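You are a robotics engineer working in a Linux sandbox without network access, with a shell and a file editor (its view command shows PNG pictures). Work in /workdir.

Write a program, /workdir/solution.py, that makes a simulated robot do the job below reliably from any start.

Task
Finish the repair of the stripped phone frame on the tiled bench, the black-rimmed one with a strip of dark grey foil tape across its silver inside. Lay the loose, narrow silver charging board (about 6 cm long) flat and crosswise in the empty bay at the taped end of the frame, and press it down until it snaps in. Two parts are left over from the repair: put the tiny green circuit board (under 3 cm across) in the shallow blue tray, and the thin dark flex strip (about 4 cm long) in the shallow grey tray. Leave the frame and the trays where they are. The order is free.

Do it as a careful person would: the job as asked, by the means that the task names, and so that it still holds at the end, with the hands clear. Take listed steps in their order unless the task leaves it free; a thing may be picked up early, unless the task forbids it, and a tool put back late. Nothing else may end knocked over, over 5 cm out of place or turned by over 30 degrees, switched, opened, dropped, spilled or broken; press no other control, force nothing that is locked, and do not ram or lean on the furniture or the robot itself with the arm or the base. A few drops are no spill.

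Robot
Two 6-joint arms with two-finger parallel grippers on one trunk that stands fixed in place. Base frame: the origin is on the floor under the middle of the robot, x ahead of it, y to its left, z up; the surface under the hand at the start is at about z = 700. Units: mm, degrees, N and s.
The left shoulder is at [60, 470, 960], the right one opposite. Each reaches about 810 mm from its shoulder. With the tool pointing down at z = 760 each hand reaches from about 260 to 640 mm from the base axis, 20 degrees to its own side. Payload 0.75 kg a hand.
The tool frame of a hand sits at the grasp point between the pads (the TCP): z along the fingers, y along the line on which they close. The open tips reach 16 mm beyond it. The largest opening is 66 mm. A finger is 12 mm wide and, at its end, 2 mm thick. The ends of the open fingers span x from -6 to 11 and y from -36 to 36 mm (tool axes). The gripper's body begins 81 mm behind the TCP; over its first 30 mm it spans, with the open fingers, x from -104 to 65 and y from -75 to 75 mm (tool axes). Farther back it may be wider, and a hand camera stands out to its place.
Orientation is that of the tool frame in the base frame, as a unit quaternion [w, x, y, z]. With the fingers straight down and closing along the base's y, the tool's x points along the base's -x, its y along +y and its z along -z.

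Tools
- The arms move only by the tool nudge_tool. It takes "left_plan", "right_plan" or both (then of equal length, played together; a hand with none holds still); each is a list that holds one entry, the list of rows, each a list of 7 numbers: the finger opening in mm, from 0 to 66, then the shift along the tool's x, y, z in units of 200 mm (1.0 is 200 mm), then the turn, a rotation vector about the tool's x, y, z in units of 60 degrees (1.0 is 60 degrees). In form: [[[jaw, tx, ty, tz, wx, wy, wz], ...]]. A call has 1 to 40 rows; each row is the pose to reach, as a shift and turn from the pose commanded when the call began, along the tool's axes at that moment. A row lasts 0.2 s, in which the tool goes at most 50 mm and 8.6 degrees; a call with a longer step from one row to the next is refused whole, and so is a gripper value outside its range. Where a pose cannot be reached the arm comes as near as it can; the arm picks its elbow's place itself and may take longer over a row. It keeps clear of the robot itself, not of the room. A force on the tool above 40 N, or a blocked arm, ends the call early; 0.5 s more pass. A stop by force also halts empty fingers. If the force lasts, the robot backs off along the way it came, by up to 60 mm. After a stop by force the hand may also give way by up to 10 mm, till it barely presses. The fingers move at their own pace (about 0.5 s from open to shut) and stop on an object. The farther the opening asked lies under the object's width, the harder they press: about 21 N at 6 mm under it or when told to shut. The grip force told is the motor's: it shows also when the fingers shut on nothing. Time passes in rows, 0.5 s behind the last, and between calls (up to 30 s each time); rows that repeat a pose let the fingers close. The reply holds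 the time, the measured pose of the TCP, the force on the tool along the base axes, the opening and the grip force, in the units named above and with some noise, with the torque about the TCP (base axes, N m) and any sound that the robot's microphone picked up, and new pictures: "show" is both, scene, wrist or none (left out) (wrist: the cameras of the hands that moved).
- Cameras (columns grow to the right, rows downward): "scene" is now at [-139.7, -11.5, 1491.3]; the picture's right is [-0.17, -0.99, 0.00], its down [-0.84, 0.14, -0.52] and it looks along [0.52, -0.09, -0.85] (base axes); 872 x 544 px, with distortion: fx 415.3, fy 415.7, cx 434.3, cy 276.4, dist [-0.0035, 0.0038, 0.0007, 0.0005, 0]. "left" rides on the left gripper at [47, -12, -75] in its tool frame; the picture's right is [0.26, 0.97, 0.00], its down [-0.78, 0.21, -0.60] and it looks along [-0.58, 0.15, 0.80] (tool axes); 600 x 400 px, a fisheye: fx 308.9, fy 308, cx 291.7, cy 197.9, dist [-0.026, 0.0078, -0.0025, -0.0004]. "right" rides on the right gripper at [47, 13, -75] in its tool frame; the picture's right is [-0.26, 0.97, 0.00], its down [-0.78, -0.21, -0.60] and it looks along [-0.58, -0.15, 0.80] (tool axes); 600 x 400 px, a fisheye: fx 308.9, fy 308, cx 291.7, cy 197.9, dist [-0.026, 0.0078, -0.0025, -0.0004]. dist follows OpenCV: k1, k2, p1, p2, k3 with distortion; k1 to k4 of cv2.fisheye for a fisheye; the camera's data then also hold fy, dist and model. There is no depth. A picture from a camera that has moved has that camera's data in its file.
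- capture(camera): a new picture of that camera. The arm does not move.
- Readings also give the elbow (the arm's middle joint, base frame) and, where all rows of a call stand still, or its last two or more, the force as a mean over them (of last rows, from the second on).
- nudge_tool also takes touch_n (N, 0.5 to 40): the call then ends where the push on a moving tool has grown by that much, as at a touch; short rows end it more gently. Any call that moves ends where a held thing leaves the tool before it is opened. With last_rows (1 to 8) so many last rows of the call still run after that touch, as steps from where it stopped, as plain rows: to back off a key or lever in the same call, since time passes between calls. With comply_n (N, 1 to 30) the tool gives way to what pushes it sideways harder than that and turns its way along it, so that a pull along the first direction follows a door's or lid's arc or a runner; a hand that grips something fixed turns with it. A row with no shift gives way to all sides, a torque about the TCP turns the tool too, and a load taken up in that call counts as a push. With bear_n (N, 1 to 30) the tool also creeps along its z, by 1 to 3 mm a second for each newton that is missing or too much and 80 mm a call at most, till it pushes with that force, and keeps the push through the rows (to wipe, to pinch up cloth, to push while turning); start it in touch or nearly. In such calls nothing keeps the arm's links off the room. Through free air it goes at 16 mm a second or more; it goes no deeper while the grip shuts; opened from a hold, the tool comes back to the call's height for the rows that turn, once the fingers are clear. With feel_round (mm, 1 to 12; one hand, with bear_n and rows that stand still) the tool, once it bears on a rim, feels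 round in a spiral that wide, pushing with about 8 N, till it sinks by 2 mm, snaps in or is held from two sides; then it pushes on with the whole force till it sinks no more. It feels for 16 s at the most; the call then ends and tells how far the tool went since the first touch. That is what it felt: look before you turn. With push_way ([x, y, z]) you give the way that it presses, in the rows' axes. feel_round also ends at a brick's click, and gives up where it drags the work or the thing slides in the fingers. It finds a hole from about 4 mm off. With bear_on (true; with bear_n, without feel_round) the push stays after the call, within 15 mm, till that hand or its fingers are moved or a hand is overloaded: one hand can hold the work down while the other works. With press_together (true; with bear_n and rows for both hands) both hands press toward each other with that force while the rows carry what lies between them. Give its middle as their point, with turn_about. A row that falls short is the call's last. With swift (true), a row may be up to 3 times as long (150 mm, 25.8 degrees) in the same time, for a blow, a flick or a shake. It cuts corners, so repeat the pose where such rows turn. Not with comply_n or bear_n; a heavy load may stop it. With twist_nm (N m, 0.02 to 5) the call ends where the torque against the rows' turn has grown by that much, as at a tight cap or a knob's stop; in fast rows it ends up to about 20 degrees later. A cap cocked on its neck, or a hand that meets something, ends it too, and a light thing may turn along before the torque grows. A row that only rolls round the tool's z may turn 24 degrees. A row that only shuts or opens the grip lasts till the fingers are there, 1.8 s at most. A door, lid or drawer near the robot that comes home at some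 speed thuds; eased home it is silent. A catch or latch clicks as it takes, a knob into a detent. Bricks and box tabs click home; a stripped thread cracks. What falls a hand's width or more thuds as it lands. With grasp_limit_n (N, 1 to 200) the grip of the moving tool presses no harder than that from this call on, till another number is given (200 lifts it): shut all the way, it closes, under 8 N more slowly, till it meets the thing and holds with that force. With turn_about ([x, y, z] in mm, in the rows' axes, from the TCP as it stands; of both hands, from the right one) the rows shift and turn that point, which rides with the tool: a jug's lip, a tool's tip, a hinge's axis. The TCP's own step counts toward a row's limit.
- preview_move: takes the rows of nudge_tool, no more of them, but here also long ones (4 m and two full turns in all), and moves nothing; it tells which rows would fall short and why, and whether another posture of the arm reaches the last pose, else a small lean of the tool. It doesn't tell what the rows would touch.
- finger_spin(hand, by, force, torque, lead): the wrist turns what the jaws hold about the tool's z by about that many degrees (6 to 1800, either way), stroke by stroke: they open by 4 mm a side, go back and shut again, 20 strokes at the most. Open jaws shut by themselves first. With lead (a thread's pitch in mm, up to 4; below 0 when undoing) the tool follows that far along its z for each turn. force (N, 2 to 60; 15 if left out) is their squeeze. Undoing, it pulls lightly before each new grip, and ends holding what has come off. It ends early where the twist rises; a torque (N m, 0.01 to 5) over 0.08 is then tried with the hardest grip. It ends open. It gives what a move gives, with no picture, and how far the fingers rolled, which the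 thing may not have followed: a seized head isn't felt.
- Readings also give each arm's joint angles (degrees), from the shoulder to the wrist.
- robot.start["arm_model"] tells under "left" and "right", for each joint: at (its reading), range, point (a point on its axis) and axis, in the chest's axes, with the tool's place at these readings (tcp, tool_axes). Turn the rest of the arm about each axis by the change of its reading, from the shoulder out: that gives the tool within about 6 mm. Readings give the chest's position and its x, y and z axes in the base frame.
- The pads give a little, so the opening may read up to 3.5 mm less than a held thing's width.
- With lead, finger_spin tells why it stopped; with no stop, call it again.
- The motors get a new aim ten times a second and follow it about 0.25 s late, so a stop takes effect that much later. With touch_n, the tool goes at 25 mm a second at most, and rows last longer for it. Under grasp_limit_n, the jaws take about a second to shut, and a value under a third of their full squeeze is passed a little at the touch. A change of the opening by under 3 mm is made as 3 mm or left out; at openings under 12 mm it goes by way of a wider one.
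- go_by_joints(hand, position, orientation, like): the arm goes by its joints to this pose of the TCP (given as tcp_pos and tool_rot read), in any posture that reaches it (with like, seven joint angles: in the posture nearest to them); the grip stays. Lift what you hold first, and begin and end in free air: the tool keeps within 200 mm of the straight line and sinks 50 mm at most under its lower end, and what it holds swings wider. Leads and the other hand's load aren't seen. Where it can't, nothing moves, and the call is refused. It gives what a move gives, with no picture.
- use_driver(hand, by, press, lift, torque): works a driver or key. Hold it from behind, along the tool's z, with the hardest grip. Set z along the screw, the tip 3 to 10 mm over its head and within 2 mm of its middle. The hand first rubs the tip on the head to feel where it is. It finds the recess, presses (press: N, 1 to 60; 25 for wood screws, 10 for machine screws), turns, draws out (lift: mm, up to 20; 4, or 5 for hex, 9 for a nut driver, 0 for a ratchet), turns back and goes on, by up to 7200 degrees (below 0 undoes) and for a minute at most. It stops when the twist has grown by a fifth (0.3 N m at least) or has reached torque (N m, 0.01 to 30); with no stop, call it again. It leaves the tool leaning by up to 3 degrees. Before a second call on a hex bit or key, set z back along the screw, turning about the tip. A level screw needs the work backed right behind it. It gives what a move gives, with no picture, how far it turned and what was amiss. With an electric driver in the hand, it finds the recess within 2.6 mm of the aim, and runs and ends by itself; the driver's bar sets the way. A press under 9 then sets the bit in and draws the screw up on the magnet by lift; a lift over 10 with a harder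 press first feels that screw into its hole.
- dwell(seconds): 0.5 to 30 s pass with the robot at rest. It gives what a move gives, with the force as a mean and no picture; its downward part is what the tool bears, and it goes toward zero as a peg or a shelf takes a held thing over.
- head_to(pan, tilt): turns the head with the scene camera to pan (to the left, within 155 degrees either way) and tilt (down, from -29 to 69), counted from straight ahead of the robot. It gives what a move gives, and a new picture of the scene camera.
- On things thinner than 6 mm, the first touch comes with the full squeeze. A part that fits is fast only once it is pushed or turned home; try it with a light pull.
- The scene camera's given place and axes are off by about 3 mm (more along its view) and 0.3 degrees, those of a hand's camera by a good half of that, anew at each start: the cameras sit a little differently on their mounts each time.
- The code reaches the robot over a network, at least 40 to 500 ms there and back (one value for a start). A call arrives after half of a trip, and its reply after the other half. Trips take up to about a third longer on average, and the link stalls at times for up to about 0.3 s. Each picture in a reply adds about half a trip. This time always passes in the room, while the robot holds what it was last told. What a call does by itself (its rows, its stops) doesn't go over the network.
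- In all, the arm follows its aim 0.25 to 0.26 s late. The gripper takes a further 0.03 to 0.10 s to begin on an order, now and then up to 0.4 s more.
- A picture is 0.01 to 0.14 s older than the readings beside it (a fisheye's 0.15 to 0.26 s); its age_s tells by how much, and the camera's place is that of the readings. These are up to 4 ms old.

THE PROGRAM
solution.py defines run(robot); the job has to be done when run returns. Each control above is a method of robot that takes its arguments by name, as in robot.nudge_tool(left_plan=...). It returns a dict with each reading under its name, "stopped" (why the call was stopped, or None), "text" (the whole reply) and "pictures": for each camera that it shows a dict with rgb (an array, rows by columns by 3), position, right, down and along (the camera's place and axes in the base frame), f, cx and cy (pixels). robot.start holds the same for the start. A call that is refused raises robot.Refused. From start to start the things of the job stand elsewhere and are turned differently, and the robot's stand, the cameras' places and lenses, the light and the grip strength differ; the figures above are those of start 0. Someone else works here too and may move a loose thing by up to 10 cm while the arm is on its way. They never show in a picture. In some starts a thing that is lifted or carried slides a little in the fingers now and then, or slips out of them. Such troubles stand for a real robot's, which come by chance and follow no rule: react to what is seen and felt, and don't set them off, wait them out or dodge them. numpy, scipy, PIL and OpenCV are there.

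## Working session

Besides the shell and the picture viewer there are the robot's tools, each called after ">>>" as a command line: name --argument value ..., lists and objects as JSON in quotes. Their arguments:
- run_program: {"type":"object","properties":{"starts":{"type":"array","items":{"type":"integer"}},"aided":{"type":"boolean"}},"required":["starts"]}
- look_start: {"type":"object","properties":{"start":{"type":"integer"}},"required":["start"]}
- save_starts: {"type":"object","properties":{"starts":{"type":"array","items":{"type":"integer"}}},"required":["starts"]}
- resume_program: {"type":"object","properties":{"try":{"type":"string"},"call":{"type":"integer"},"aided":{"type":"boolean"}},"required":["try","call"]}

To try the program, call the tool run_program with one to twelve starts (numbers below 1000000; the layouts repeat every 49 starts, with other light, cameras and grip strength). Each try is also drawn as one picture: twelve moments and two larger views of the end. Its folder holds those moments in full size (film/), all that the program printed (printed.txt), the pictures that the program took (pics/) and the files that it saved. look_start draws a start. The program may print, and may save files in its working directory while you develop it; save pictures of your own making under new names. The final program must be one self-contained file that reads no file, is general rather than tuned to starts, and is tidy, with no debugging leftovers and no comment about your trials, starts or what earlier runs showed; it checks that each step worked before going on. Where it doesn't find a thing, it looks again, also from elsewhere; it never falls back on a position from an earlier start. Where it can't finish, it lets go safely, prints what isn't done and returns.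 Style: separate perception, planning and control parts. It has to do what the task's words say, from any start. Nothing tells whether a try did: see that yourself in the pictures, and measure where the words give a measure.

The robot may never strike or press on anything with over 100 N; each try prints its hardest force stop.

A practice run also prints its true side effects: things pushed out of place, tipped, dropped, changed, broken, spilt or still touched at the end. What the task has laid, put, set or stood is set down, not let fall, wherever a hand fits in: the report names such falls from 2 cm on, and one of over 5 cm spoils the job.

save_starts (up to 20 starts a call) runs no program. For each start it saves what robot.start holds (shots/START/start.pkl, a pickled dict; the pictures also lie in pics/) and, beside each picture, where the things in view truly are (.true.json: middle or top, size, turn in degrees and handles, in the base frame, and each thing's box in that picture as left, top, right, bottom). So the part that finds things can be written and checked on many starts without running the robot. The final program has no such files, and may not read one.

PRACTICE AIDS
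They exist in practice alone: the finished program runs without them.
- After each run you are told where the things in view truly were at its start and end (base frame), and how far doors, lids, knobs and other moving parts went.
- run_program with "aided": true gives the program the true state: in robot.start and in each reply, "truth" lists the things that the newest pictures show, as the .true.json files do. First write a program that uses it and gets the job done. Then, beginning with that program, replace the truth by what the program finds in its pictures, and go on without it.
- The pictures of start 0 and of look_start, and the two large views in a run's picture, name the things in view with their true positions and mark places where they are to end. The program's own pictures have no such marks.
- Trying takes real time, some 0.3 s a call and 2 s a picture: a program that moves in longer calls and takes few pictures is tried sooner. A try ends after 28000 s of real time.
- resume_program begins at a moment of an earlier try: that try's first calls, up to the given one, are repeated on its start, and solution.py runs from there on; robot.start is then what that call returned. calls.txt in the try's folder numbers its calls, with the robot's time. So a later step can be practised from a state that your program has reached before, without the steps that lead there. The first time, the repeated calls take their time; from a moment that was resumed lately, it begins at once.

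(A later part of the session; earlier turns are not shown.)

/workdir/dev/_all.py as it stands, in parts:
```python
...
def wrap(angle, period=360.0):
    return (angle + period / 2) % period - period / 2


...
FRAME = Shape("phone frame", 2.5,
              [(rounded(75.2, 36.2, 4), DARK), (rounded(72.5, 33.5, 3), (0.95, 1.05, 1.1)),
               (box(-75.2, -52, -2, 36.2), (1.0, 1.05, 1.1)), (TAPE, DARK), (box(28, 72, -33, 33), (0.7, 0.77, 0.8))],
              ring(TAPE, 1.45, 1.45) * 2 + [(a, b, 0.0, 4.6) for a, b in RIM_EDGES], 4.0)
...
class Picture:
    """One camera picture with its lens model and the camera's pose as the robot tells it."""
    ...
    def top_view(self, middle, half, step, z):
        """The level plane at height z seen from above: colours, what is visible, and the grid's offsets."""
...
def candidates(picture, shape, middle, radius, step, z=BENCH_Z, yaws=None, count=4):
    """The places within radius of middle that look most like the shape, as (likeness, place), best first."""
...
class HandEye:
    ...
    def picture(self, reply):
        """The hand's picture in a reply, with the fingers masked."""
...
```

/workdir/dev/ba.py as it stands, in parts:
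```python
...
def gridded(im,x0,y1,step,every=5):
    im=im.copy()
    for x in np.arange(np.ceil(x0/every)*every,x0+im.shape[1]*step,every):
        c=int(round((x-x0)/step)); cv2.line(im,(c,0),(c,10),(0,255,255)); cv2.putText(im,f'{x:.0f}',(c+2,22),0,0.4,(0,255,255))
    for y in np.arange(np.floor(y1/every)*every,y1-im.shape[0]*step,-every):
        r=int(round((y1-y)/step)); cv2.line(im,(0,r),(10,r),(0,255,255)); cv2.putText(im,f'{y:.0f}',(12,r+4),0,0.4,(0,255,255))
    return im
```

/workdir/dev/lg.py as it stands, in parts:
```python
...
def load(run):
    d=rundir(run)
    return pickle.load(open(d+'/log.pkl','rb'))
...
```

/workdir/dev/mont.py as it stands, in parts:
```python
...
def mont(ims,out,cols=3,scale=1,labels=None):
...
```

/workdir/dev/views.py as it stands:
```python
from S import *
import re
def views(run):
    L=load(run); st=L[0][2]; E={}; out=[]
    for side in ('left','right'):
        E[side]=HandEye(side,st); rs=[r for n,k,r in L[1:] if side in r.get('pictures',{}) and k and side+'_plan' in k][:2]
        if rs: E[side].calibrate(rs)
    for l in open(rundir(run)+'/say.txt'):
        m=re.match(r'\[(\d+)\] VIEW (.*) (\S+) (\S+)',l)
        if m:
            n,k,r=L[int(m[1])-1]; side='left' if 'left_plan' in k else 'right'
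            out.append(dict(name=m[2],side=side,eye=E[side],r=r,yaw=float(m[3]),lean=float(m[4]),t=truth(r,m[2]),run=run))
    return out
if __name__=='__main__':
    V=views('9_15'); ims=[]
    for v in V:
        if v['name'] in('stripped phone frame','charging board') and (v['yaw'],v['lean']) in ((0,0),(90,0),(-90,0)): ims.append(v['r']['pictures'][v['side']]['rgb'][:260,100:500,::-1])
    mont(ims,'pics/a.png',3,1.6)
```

View /workdir/pics/a.png

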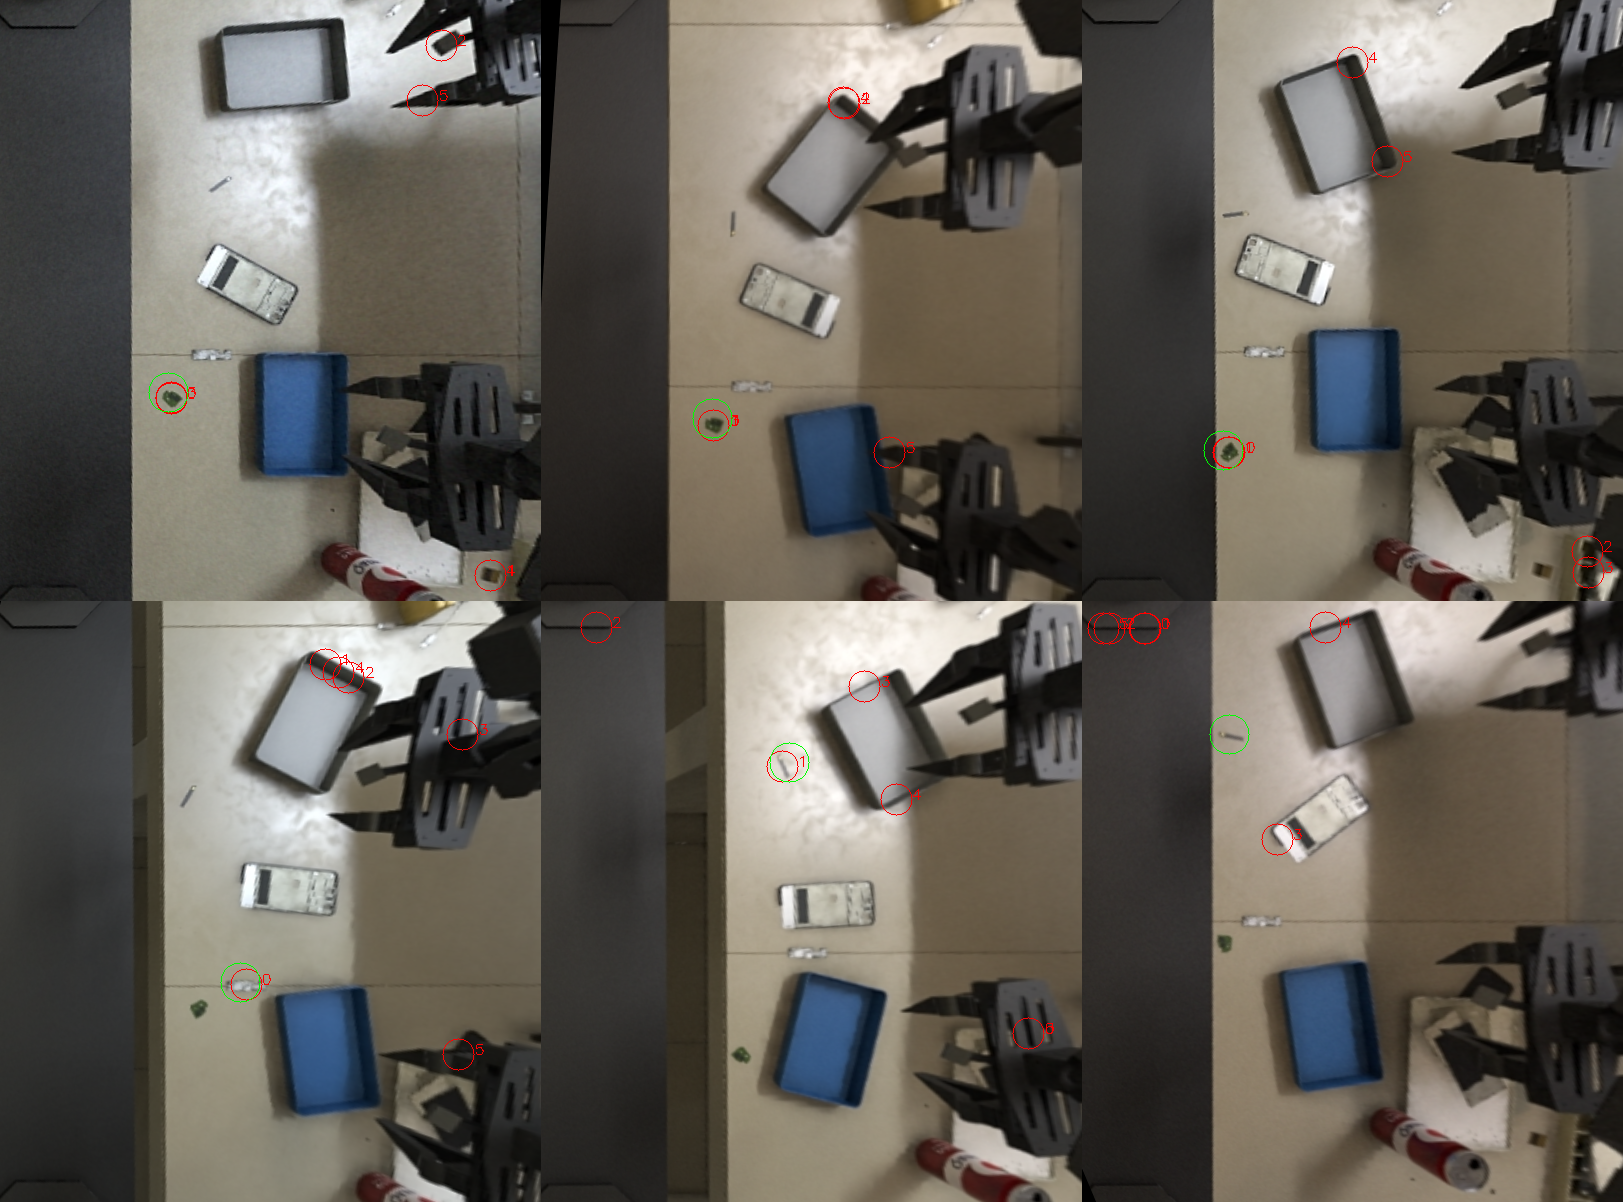

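```bash
cd /workdir; cat > dev/t.py <<'E'
from ba import *
st=load('9_15')[0][2]; ims=[]
P=[Picture(st['pictures']['scene'])]
for v in views('9_15'):
    if v['name'] in('small circuit board',) and v['yaw'] in(90,-90) and v['lean']==0 or (v['yaw'],v['lean'])==(0,-12) and v['name']=='small circuit board': P.append(v['eye'].picture(v['r']))
for pic in P:
    c,vis,off=pic.top_view((260,180),200,0.9,700); im=np.ascontiguousarray((c*vis[...,None])[::-1,:,::-1]); print(pic.eye)
    ims.append(gridded(im,260+off[0],180-off[0],0.9,50))
mont(ims,'pics/a.png',4,1)
E
python3 dev/t.py
```

```text
[-129.   -14.1 1505.7]
[329.63 151.52 817.15]
[305.4  218.84 817.81]
[303.72 172.3  822.85]
```

View /workdir/pics/a.png

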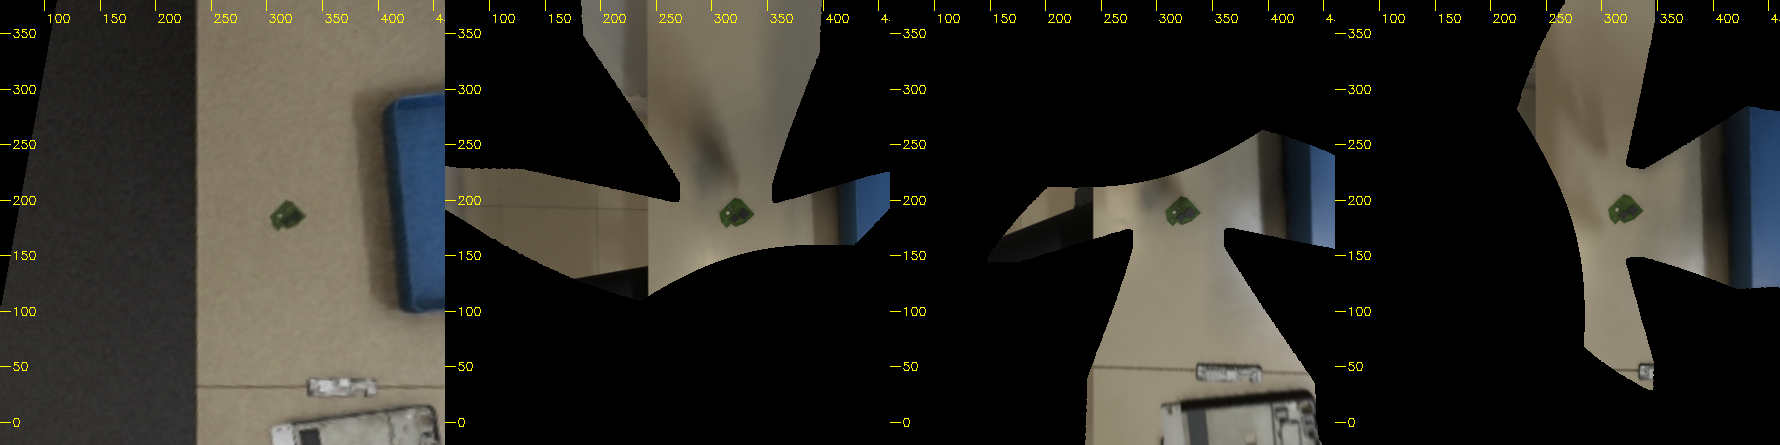

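```bash
cd /workdir; cat > dev/t.py <<'E'
from ba import *
import time
for name in ('small circuit board','black flex strip','charging board','stripped phone frame'):
  sh=TN[name]
  for run in ('9_15','9_4'):
    R=[]
    for v in views(run):
        if v['name']!=name: continue
        E=copy.deepcopy(v['eye']); pic=E.picture(v['r']); t=v['t']; t0=time.time()
        C=candidates(pic,sh,t['centre'],40,1.0 if sh is not FRAME else 2.0,count=3); F=[E.fit(pic,g,(6,4,3,2,1.5,1.5)) for sc,g in C]
        pl,fit=F[0]; R.append([v['yaw'],v['lean'],C[0][0],C[1][0],fit.seen,fit.matched,F[1][1].matched,*fit.values[2:5],pl.x-t['centre'][0],pl.y-t['centre'][1],wrap(pl.yaw-t['yaw']),*np.sqrt(np.diag(fit.covariance))[2:5]])
    if R: print(name,run,round(time.time()-t0,2)); print(np.array(R))
E
python3 dev/t.py
```

```text
small circuit board 9_15 0.19
[[  0.     0.     0.9    0.3    1.     0.89   0.14   0.33  -1.13  -0.24   0.38   7.2   -8.16   0.52   1.58   1.28]
 [ 45.     0.     0.88   0.3    1.     0.89   0.19   0.73  -1.28   0.54   0.02   6.07  -8.14   0.47   1.5    1.46]
 [ 90.     0.     0.86   0.3    1.     0.89   0.17   0.89  -1.62   0.02   0.52   5.7   -8.07   0.4    1.49   1.74]
 [ 90.    15.     0.81   0.31   1.     0.88   0.19  -1.6   -2.07   1.79   4.84   6.14  -7.94   0.43   1.01   0.91]
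 [ 45.   -12.     0.9    0.31   1.     0.86   0.16   1.88  -0.83  -0.46  -3.59   6.67  -8.31   0.4    2.19   2.3 ]
 [  0.    18.     0.81   0.29   1.     0.9    0.12  -0.83  -1.34   0.57   2.96   3.21  -8.06   0.51   0.79   0.8 ]
 [-45.     0.     0.88   0.27   1.     0.92   0.17   0.22  -0.65   0.33   0.53   7.73  -8.13   0.52   1.59   1.4 ]
 [-90.     0.     0.86   0.28   1.     0.91   0.18   0.58  -1.48   0.53   1.34   7.24  -8.03   0.43   1.83   1.36]
 [-90.    15.     0.84   0.28   1.     0.93   0.14   2.12  -1.59  -0.58  -4.4    4.16  -8.47   0.39   1.07   0.82]
 [  0.   -12.     0.85   0.3    1.     0.93   0.17   0.46  -1.32  -0.15  -0.33   8.91  -8.16   0.6    2.07   1.88]]
small circuit board 9_4 0.22
[[  0.     0.     0.63   0.28   0.76   0.9    0.53   0.71   0.16  -1.    -4.26   2.95  -4.     3.36   1.01   1.01]
 [ 45.     0.     0.9    0.3    1.     0.92   0.13   0.18   0.29  -0.41  -1.81   0.15  -5.26   0.46   1.35   1.45]
 [ 90.     0.     0.86   0.31   1.     0.86   0.12   0.24   0.42  -0.21  -1.34   0.41  -4.23   0.4    1.37   1.38]
 [ 90.    15.     0.83   0.32   1.     0.86   0.13   0.36   0.64  -0.13  -2.23   0.6   -4.02   0.39   0.76   0.98]
 [ 45.   -12.     0.85   0.3    1.     0.97   0.13  -0.82   0.48  -0.46  -1.33  -0.47  -4.19   0.39   2.18   1.93]
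 [  0.    18.     0.76   0.27   1.     0.88   0.17   0.53   0.91  -0.5   -2.22   2.18  -4.03   0.41   0.92   0.69]
 [-45.     0.     0.82   0.29   1.     0.94   0.11  -0.52   0.7   -0.72  -2.7    0.97  -4.04   0.49   1.35   1.4 ]
 [-90.     0.     0.86   0.32   1.     0.94   0.21  -0.29   0.88  -0.59  -2.06   1.67  -4.2    0.48   1.17   1.64]
 [-90.    15.     0.79   0.3    1.     0.88   0.21  -0.89   0.62  -0.97  -1.17   1.19  -4.08   0.47   0.72   1.  ]
 [  0.   -12.     0.87   0.29   1.     0.87   0.16  -0.96   0.43  -0.12  -2.51  -0.19  -5.26   0.41   2.16   2.26]]
black flex strip 9_15 0.27
[[  0.     0.     0.86   0.66   1.     0.97   0.46  -0.22  -0.44  -0.26  -0.11  -0.37 -25.4    0.8    2.19   2.85]
 [ 45.     0.     0.89   0.7    1.     0.84   0.45   0.57   0.04  -0.5    0.13  -0.31 -25.49   0.68   2.72   2.76]
 [ 90.     0.     0.87   0.71   1.     0.85   0.46   1.11  -0.56  -0.62  -0.05  -0.99 -25.42   0.79   2.63   2.73]
 [ 90.    15.     0.89   0.74   1.     0.9    0.45   0.67  -1.02  -1.36   2.98  -0.9  -25.2    0.99   2.38   2.05]
 [ 45.   -12.     0.88   0.71   1.     0.81   0.44   0.95  -0.1    0.37  -1.36   0.25 -25.42   0.78   2.84   2.86]
 [  0.    18.     0.78   0.52   1.     0.9    0.44  -0.12  -1.86   0.11  -0.78  -3.84 -25.24   1.01   1.36   2.77]
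 [-45.     0.     0.89   0.69   1.     0.89   0.46   0.65  -0.26  -0.2    0.14  -0.41 -24.35   0.98   2.62   2.08]
 [-90.     0.     0.89   0.68   1.     0.89   0.4    0.8    0.2    0.11   0.13  -0.41 -24.1    0.9    2.46   2.75]
 [-90.    15.     0.88   0.67   1.     0.89   0.41   1.71  -0.52  -0.53  -1.41  -0.84 -24.19   0.85   2.19   2.18]
 [  0.   -12.     0.89   0.69   1.     0.88   0.44   0.05   0.13   0.79  -0.43   1.11 -25.39   0.81   2.8    2.55]]
black flex strip 9_4 0.41
[[  0.     0.     0.82   0.64   1.     0.91   0.48  -0.64   1.65   0.6   -0.81  -2.22 -21.03   0.79   2.71   2.75]
 [ 45.     0.     0.89   0.72   1.     0.9    0.44   0.44   0.01   0.16   0.25  -3.49 -20.96   0.95   2.48   2.64]
 [ 90.     0.     0.91   0.73   1.     0.87   0.47   0.02   1.74  -0.29   0.85  -2.47 -21.19   1.4    1.77   2.87]
 [ 90.    15.     0.89   0.73   1.     0.95   0.37   0.92   1.01  -0.49  -0.95  -1.38 -20.87   1.11   1.75   2.49]
 [ 45.   -12.     0.9    0.71   1.     0.86   0.48  -0.96   0.37  -0.33   0.55  -3.45 -21.19   0.68   2.85   2.8 ]
 [  0.    18.     0.63   0.51   1.     0.85   0.48  -0.89   2.93   0.67   0.06  -1.34 -21.6    1.06   1.74   2.58]
 [-45.     0.     0.9    0.7    1.     0.91   0.47  -1.05  -0.14   0.53  -1.01  -2.47 -20.73   0.79   2.68   2.54]
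 [-90.     0.     0.89   0.7    1.     0.87   0.37  -0.25  -0.19   0.13  -0.55  -2.13 -21.04   0.88   1.8    2.85]
 [-90.    15.     0.88   0.72   1.     0.87   0.47  -1.47   0.47  -0.18   0.87  -2.15 -21.31   0.8    1.9    2.46]
 [  0.   -12.     0.9    0.71   1.     0.92   0.53  -0.79  -0.08   0.09  -0.89  -3.23 -20.97   0.67   2.83   2.87]]
charging board 9_15 0.6
[[  0.     0.     0.64   0.34   1.     0.84   0.46   0.41  -2.33  -0.05   2.59   4.75  89.57   0.36   1.86   0.7 ]
 [ 45.     0.     0.65   0.37   1.     0.88   0.63   0.79  -3.03  -0.33   2.72   3.54  89.81   0.32   1.28   0.8 ]
 [ 90.     0.     0.69   0.39   1.     0.79   0.59   1.48  -3.82  -0.34   3.03   3.5   89.81   0.33   1.53   0.87]
 [ 90.    15.     0.54   0.42   1.     0.78   0.59  -1.51  -4.19   0.28   6.19   3.18  90.79   0.21   0.72   0.82]
 [ 45.   -12.     0.62   0.36   1.     0.81   0.36   2.99  -2.29  -1.79   0.42   4.94  89.36   0.33   2.16   1.01]
 [  0.    18.     0.49   0.33   1.     0.76   0.37  -1.16  -1.34   1.23   2.96   1.81  89.5    0.34   1.66   0.5 ]
 [-45.     0.     0.62   0.36   1.     0.76   0.36   0.36  -1.77  -0.35   2.88   5.48  89.53   0.4    2.06   0.76]
 [-90.     0.     0.62   0.37   1.     0.78   0.32   0.75  -0.23   1.31   3.29   5.83  89.65   0.38   1.31   1.16]
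 [-90.    15.     0.52   0.37   1.     0.74   0.47   3.49  -0.26  -0.5   -1.25   4.77  88.89   0.36   0.77   1.03]
 [  0.   -12.     0.64   0.32   1.     0.79   0.67   1.57  -1.89  -0.83   2.43   6.02  89.7    0.34   2.3    0.94]]
charging board 9_4 0.66
[[  0.     0.     0.61   0.31   1.     0.84   0.6   -2.57  -0.62  -1.93  -0.59  -0.28  91.13   0.41   1.84   0.69]
 [ 45.     0.     0.62   0.37   1.     0.87   0.64  -2.2   -0.13  -2.22   0.29  -0.39  91.34   0.37   1.33   0.81]
 [ 90.     0.     0.63   0.42   1.     0.84   0.63  -1.8   -1.57  -2.29   0.77  -0.79  91.44   0.36   1.38   0.92]
 [ 90.    15.     0.56   0.44   1.     0.76   0.54  -0.95  -0.67  -1.86  -0.16  -0.35  91.62   0.24   0.75   0.77]
 [ 45.   -12.     0.63   0.3    1.     0.86   0.09  -2.91  -0.76  -2.61   0.69  -1.06  91.19   0.45   2.09   0.99]
 [  0.    18.     0.52   0.3    1.     0.77   0.03  -1.29  -0.87  -0.78  -0.26   1.17  91.22   0.34   1.63   0.45]
 [-45.     0.     0.54   0.29   1.     0.74   0.41  -2.51   0.58  -2.73  -0.21   0.9   90.96   0.5    2.1    0.87]
 [-90.     0.     0.57   0.32   1.     0.74   0.47  -1.8    2.37  -1.32  -0.49   1.81  91.17   0.4    1.4    1.22]
 [-90.    15.     0.49   0.35   1.     0.53   0.36  -0.25  -7.59   0.93  -0.9   -2.07  92.99   0.56   0.79   1.64]
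 [  0.   -12.     0.58   0.3    1.     0.85   0.63  -3.27  -0.48  -2.64  -0.19  -0.93  90.96   0.37   1.99   0.88]]
stripped phone frame 9_15 0.75
[[  0.     0.     0.65   0.4    0.89   0.83   0.33  -0.57  -0.74  -1.3   -0.92  -1.19  -1.57   0.17   0.4    0.15]
 [ 45.     0.     0.67   0.41   0.86   0.84   0.49  -0.43  -0.37  -1.2   -1.19  -1.07  -1.04   0.17   0.49   0.15]
 [ 90.     0.     0.59   0.45   0.85   0.8    0.62  -0.34  -0.65  -1.14  -1.22  -2.16  -1.62   0.21   0.47   0.13]
 [ 90.    15.     0.54   0.45   0.84   0.83   0.59  -1.19  -0.88  -0.92   0.77  -2.    -1.44   0.22   0.31   0.11]
 [ 45.   -12.     0.72   0.39   0.85   0.81   0.57  -0.81  -0.61  -1.39  -1.61  -0.82  -0.79   0.22   0.75   0.24]
 [  0.    18.     0.68   0.39   0.9    0.6    0.38   3.24  -0.83  -0.44   0.94  -3.07  -1.89   0.19   0.36   0.14]
 [-45.     0.     0.75   0.37   0.83   0.67   0.2   -0.85  -2.32  -3.28   0.77  -1.01  -0.83   0.22   0.63   0.38]
 [-90.     0.     0.48   0.29   0.59   0.79   0.22  -0.55  -0.27  -1.06   0.46  -1.61  -1.86   0.51   1.41   0.41]
 [-90.    15.     0.49   0.35   0.59   0.64   0.38   0.63  -1.44  -2.82  -0.47  -2.16  -0.96   0.36   1.27   0.32]
 [  0.   -12.     0.64   0.4    0.9    0.83   0.3   -1.54  -0.98  -1.2   -0.47  -0.32  -1.63   0.17   0.62   0.22]]
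```

```bash
cd /workdir && ls -la . src dev && cat src/a_head.py src/b_shapes.py
```

```text
.:
total 68
drwxr-xr-x  8 agent agent  4096 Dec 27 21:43 .
drwxr-xr-x 22 root  root   4096 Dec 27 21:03 ..
drwxr-xr-x  2 agent agent  4096 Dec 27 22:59 dev
drwxr-xr-x  2 agent agent  4096 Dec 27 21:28 pics
drwxr-xr-x 14 agent agent  4096 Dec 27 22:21 runs
drwxr-xr-x 22 agent agent  4096 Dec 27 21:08 shots
-rw-r--r--  1 agent agent 30113 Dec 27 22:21 solution.py
drwxr-xr-x  2 agent agent  4096 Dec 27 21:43 src
drwxr-xr-x  3 agent agent  4096 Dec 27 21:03 start0
-rw-r--r--  1 agent agent   640 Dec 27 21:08 tab.py

dev:
total 18884
drwxr-xr-x 2 agent agent     4096 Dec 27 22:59 .
drwxr-xr-x 8 agent agent     4096 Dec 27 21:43 ..
-rw-r--r-- 1 agent agent     1524 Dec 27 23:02 S.py
-rw-r--r-- 1 agent agent    31589 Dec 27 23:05 _all.py
-rw-r--r-- 1 agent agent     5974 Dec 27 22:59 ba.py
-rw-r--r-- 1 agent agent     2024 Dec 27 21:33 base.py
-rw-r--r-- 1 agent agent     1876 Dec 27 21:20 cam.py
-rw-r--r-- 1 agent agent      962 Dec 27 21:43 dbg.py
-rw-r--r-- 1 agent agent     2256 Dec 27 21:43 e1.py
-rw-r--r-- 1 agent agent     1660 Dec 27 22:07 e2.py
-rw-r--r-- 1 agent agent     1296 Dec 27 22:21 e3.py
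-rw-r--r-- 1 agent agent     3716 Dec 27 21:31 edge.py
-rw-r--r-- 1 agent agent     3544 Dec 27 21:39 fit.py
-rw-r--r-- 1 agent agent      554 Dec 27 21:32 h.py
-rw-r--r-- 1 agent agent     2286 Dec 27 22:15 jm.py
-rw-r--r-- 1 agent agent     1281 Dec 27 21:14 kin.py
-rw-r--r-- 1 agent agent      713 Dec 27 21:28 lg.py
-rw-r--r-- 1 agent agent      787 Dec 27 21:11 mont.py
-rw-r--r-- 1 agent agent      749 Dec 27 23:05 t.py
-rw-r--r-- 1 agent agent      694 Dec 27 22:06 t2.py
-rw-r--r-- 1 agent agent 19215315 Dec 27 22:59 tmp.pkl
-rw-r--r-- 1 agent agent      897 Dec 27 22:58 views.py

src:
total 44
drwxr-xr-x 2 agent agent  4096 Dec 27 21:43 .
drwxr-xr-x 8 agent agent  4096 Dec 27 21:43 ..
-rw-r--r-- 1 agent agent  1556 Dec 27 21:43 a_head.py
-rw-r--r-- 1 agent agent  7724 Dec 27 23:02 b_shapes.py
-rw-r--r-- 1 agent agent 12135 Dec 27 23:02 c_percept.py
-rw-r--r-- 1 agent agent  3505 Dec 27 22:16 d_kin.py
-rw-r--r-- 1 agent agent  6669 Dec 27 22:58 f_control.py
"""Finish the phone repair: snap the charging board into the frame and sort the two left-over parts.

Units are mm, degrees and N. Places are in the base frame, with the bench as a level plane.
The file has five parts: geometry, shapes, perception, planning and control; the job comes last.
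"""
from dataclasses import dataclass

import cv2
import numpy as np
from scipy.ndimage import map_coordinates
from scipy.spatial.transform import Rotation

BENCH_Z = 700.0
TIP = np.array([3.8, 0.0, 16.0])   # middle between the fingers' ends, in the tool frame
TIP_HALF = 4.9                     # half the length of a finger's end along the tool's x
UP = np.array([0.0, 0.0, 1.0])


# ------------------------------------------------------------------ geometry

def turn(vector):
    """Rotation matrix of a rotation vector in degrees."""
    return cv2.Rodrigues(np.radians(np.asarray(vector, float)))[0]


def turn_vector(rot):
    return Rotation.from_matrix(rot).as_rotvec(degrees=True)


def yawed(angle):
    return turn([0.0, 0.0, angle])


def heading(angle):
    return yawed(angle)[:, 0]


def wrap(angle, period=360.0):
    return (angle + period / 2) % period - period / 2


def hand_rotation(yaw, lean=0.0):
    """Fingers down, closing across the heading yaw; lean tips them forward along that heading."""
    return yawed(yaw) @ turn([0.0, -lean, 0.0]) @ np.diag([-1.0, 1.0, -1.0])


def tip_drop(lean):
    """How far the lowest corner of a leaning finger lies under the middle of its end."""
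    return TIP_HALF * abs(np.sin(np.radians(lean)))


# ------------------------------------------------------------------ shapes

class Shape:
    """What a thing looks like from above, in its own frame.

    paint lists polygons with their colours as shares of the bench's colour, the outline first.
    edges lists straight edges as (start, end, foot, top), each with the darker side on its left:
    an upright wall that shows its foot to a camera on its bright side and its top to any other.
    """

    def __init__(self, name, height, paint, edges=(), spacing=1.0, period=360.0):
        self.name, self.height, self.paint, self.period = name, height, paint, period
        self.outline = np.array(paint[0][0], float)
        self.radius = np.linalg.norm(self.outline, axis=1).max()
        rows = []
        for start, end, foot, top in edges:
            start, end = np.array(start, float), np.array(end, float)
            length = np.linalg.norm(end - start)
            count = max(1, round(length / spacing))
            for part in (np.arange(count) + 0.8) / (count + 0.6):
                rows.append([*(start + part * (end - start)), *((end - start) / length), foot, top])
        rows = np.array(rows).reshape(-1, 6)
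        self.spots, self.ways, self.foot, self.top = rows[:, :2], rows[:, 2:4], rows[:, 4], rows[:, 5]

    def drawing(self, yaw, step, half):
        """The thing turned by yaw on a plain bench, and the cells that it covers."""
        size = 2 * half + 1
        colours, cover = np.ones((4 * size, 4 * size, 3), np.float32), np.zeros((4 * size, 4 * size), np.float32)
        for corners, colour in self.paint:
            cells = 4 * (np.array(corners) @ yawed(yaw)[:2, :2].T / step + half) + 1.5
            cv2.fillPoly(colours, [np.round(16 * cells).astype(np.int32)], colour, shift=4)
            cv2.fillPoly(cover, [np.round(16 * cells).astype(np.int32)], 1.0, shift=4)
        return [cv2.resize(image, (size, size), interpolation=cv2.INTER_AREA) for image in (colours, cover)]

    def edges(self, eye):
        """Points on the edges as an eye in the thing's frame sees them, and their directions."""
        to_eye = eye[:2] - self.spots
        outside = to_eye[:, 0] * self.ways[:, 1] - to_eye[:, 1] * self.ways[:, 0] > 0
        points = np.column_stack([self.spots, np.where(outside, self.foot, self.top)])
        return points, np.column_stack([self.ways, np.zeros(len(points))])


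def ring(corners, foot, top):
    """The edges of a dark polygon whose corners run anticlockwise."""
    return [(a, b, foot, top) for a, b in zip(corners, corners[1:] + corners[:1])]


def box(x0, x1, y0, y1):
    return [(x0, y0), (x1, y0), (x1, y1), (x0, y1)]


def disc(x, y, radius):
    return [(x + radius * np.cos(angle), y + radius * np.sin(angle)) for angle in np.arange(6) * np.pi / 3]


def rounded(half_x, half_y, cut):
    x, y = half_x - cut, half_y - cut
    return [(-x, -half_y), (x, -half_y), (half_x, -y), (half_x, y), (x, half_y), (-x, half_y), (-half_x, y), (-half_x, -y)]


def notched(inset):
    """The charging board's outline, drawn so far inside its edge."""
    corners = rounded(31.1 - inset, 8.05 - inset, 1.8)
    notch = [(11.5 - inset, inset - 8.05), (11.5 - inset, inset - 2.6), (20 + inset, inset - 2.6), (20 + inset, inset - 8.05)]
    return corners[:1] + notch + corners[1:]


DARK = (0.33, 0.34, 0.38)
STRIP_OUTLINE = [(-21.56, -3.16), (18.26, -3.0), (20.15, 2.36), (-17.64, 3.2)]
GREEN_OUTLINE = [(-14.61, 1.89), (-14.42, -4.93), (-8.87, -4.36), (-7.63, -9.61), (1.27, -12.67),
                 (12.34, -12.76), (12.34, 4.94), (8.93, 10.2), (-10.28, 9.47)]
BOARD_HOLES = [disc(-25.4, 3.2, 1.1), disc(25.1, 3.4, 1.1), disc(25.9, -3.1, 1.1)]
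BOARD_EDGES = [((-28, -8.05), (11.5, -8.05)), ((11.5, -8.05), (11.5, -2.6)), ((11.5, -2.6), (20, -2.6)),
               ((20, -2.6), (20, -8.05)), ((20, -8.05), (28, -8.05)), ((31.1, -5.5), (31.1, 5.5)),
               ((28, 8.05), (6, 8.05)), ((-6, 8.05), (-28, 8.05)), ((-31.1, 5.5), (-31.1, -5.5))]
TAPE = box(-47.0, -29.0, -28.0, 28.0)
RIM_EDGES = [((-68, -36.2), (68, -36.2)), ((75.2, -28), (75.2, 28)), ((68, 36.2), (-52, 36.2)), ((-75.2, -5), (-75.2, -28))]

STRIP = Shape("flex strip", 1.3, [(STRIP_OUTLINE, DARK), (box(-17.5, -13, -1.7, 1.3), (1.0, 0.85, 0.5))],
              ring(STRIP_OUTLINE, 0.0, 1.3))
GREEN = Shape("green board", 1.2,
              [(GREEN_OUTLINE, (0.4, 0.55, 0.35)), (box(-6.5, 0, -6.5, -1), DARK), (box(2, 9.5, -10, -2), DARK),
               (box(-6.3, -3, 2.5, 5.3), (1.0, 1.0, 1.0))], ring(GREEN_OUTLINE, 0.0, 1.2))
BOARD = Shape("charging board", 1.0,
              [(notched(0), (0.42, 0.45, 0.48)), (notched(0.9), (0.78, 0.83, 0.92)),
               (box(-22.5, -10, -3.7, 6.5), (1.0, 1.05, 1.15)), (box(-4.3, 4, 0.7, 7.7), (1.0, 1.05, 1.15)),
               (box(6, 12.7, 5, 8), DARK)] + [(hole, DARK) for hole in BOARD_HOLES],
              [(a, b, 0.0, 1.0) for a, b in BOARD_EDGES] + sum((ring(hole, 1.0, 1.0) for hole in BOARD_HOLES), []), 1.2)
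FRAME = Shape("phone frame", 2.5,
              [(rounded(75.2, 36.2, 4), DARK), (rounded(72.5, 33.5, 3), (0.95, 1.05, 1.1)),
               (box(-75.2, -52, -2, 36.2), (1.0, 1.05, 1.1)), (TAPE, DARK), (box(28, 72, -33, 33), (0.7, 0.77, 0.8))],
              ring(TAPE, 1.45, 1.45) * 2 + [(a, b, 0.0, 4.6) for a, b in RIM_EDGES], 4.0)
BLUE_TRAY = Shape("blue tray", 24.0, [(rounded(97, 67, 6), (0.15, 0.35, 0.65)), (rounded(86, 56, 4), (0.3, 0.65, 1.25))],
                  period=180.0)
GREY_TRAY = Shape("grey tray", 24.0, [(rounded(97, 67, 6), (0.5, 0.55, 0.62)), (rounded(86, 56, 4), (0.95, 1.05, 1.3))],
                  period=180.0)


class Fingers:
    """The outline of both fingertips at one opening, in the tool frame."""

    def __init__(self, gap):
        self.gap = gap

    def edges(self, eye):
        points, ways = [], []
        for side in (1, -1):
            y = self.gap / 2
            lines = [((8.7, y, 16), (-1.1, y, 16)), ((11.7, y + 8.4, 1), (8.7, y + 2.1, 16))]
            if abs(side * y - eye[1]) > 8:
                lines.append(((-1.1, y, 16), (-6.3, y + 1.4, 1)))
            for start, end in np.array(lines) * [1, side, 1]:
                points.append(start + np.linspace(0.12, 0.88, 10)[:, None] * (end - start))
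                ways.append(np.tile(side * (end - start) / np.linalg.norm(end - start), (10, 1)))
        return np.vstack(points), np.vstack(ways)

    def solids(self):
        """Corners of convex bodies that cover the fingers."""
        y = self.gap / 2
        blade = [(8.7, y, 16), (-1.1, y, 16), (8.7, y + 2.1, 16), (-1.1, y + 2.1, 16),
                 (19, y + 23, -34), (19, y + 2, -34), (-18.5, y + 4, -34), (-18.5, y + 23, -34)]
        root = [(x, y + out, z) for x in (-30, 21) for out in (2, 33) for z in (-36, -70)]
        return [np.array(body, float) * [1, side, 1] for body in (blade, root) for side in (1, -1)]


@dataclass
class Place:
    """Where a thing lies: its origin, its heading and the height of its underside."""
    shape: Shape
    x: float
    y: float
    yaw: float
    z: float = BENCH_Z

    @property
    def origin(self):
        return np.array([self.x, self.y, self.z])

    def point(self, x=0.0, y=0.0, z=0.0):
        return self.origin + yawed(self.yaw) @ [x, y, z]

    def local(self, points):
        return (np.asarray(points, float) - self.origin) @ yawed(self.yaw)

    def clearance(self, points):
        """Level distance from points to the thing's bounding box; negative inside it."""
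        low, high = self.shape.outline.min(0), self.shape.outline.max(0)
        local = self.local(points)[..., :2]
        over = np.maximum(low - local, local - high)
        return np.linalg.norm(np.maximum(over, 0), axis=-1) + np.minimum(over.max(-1), 0)
```

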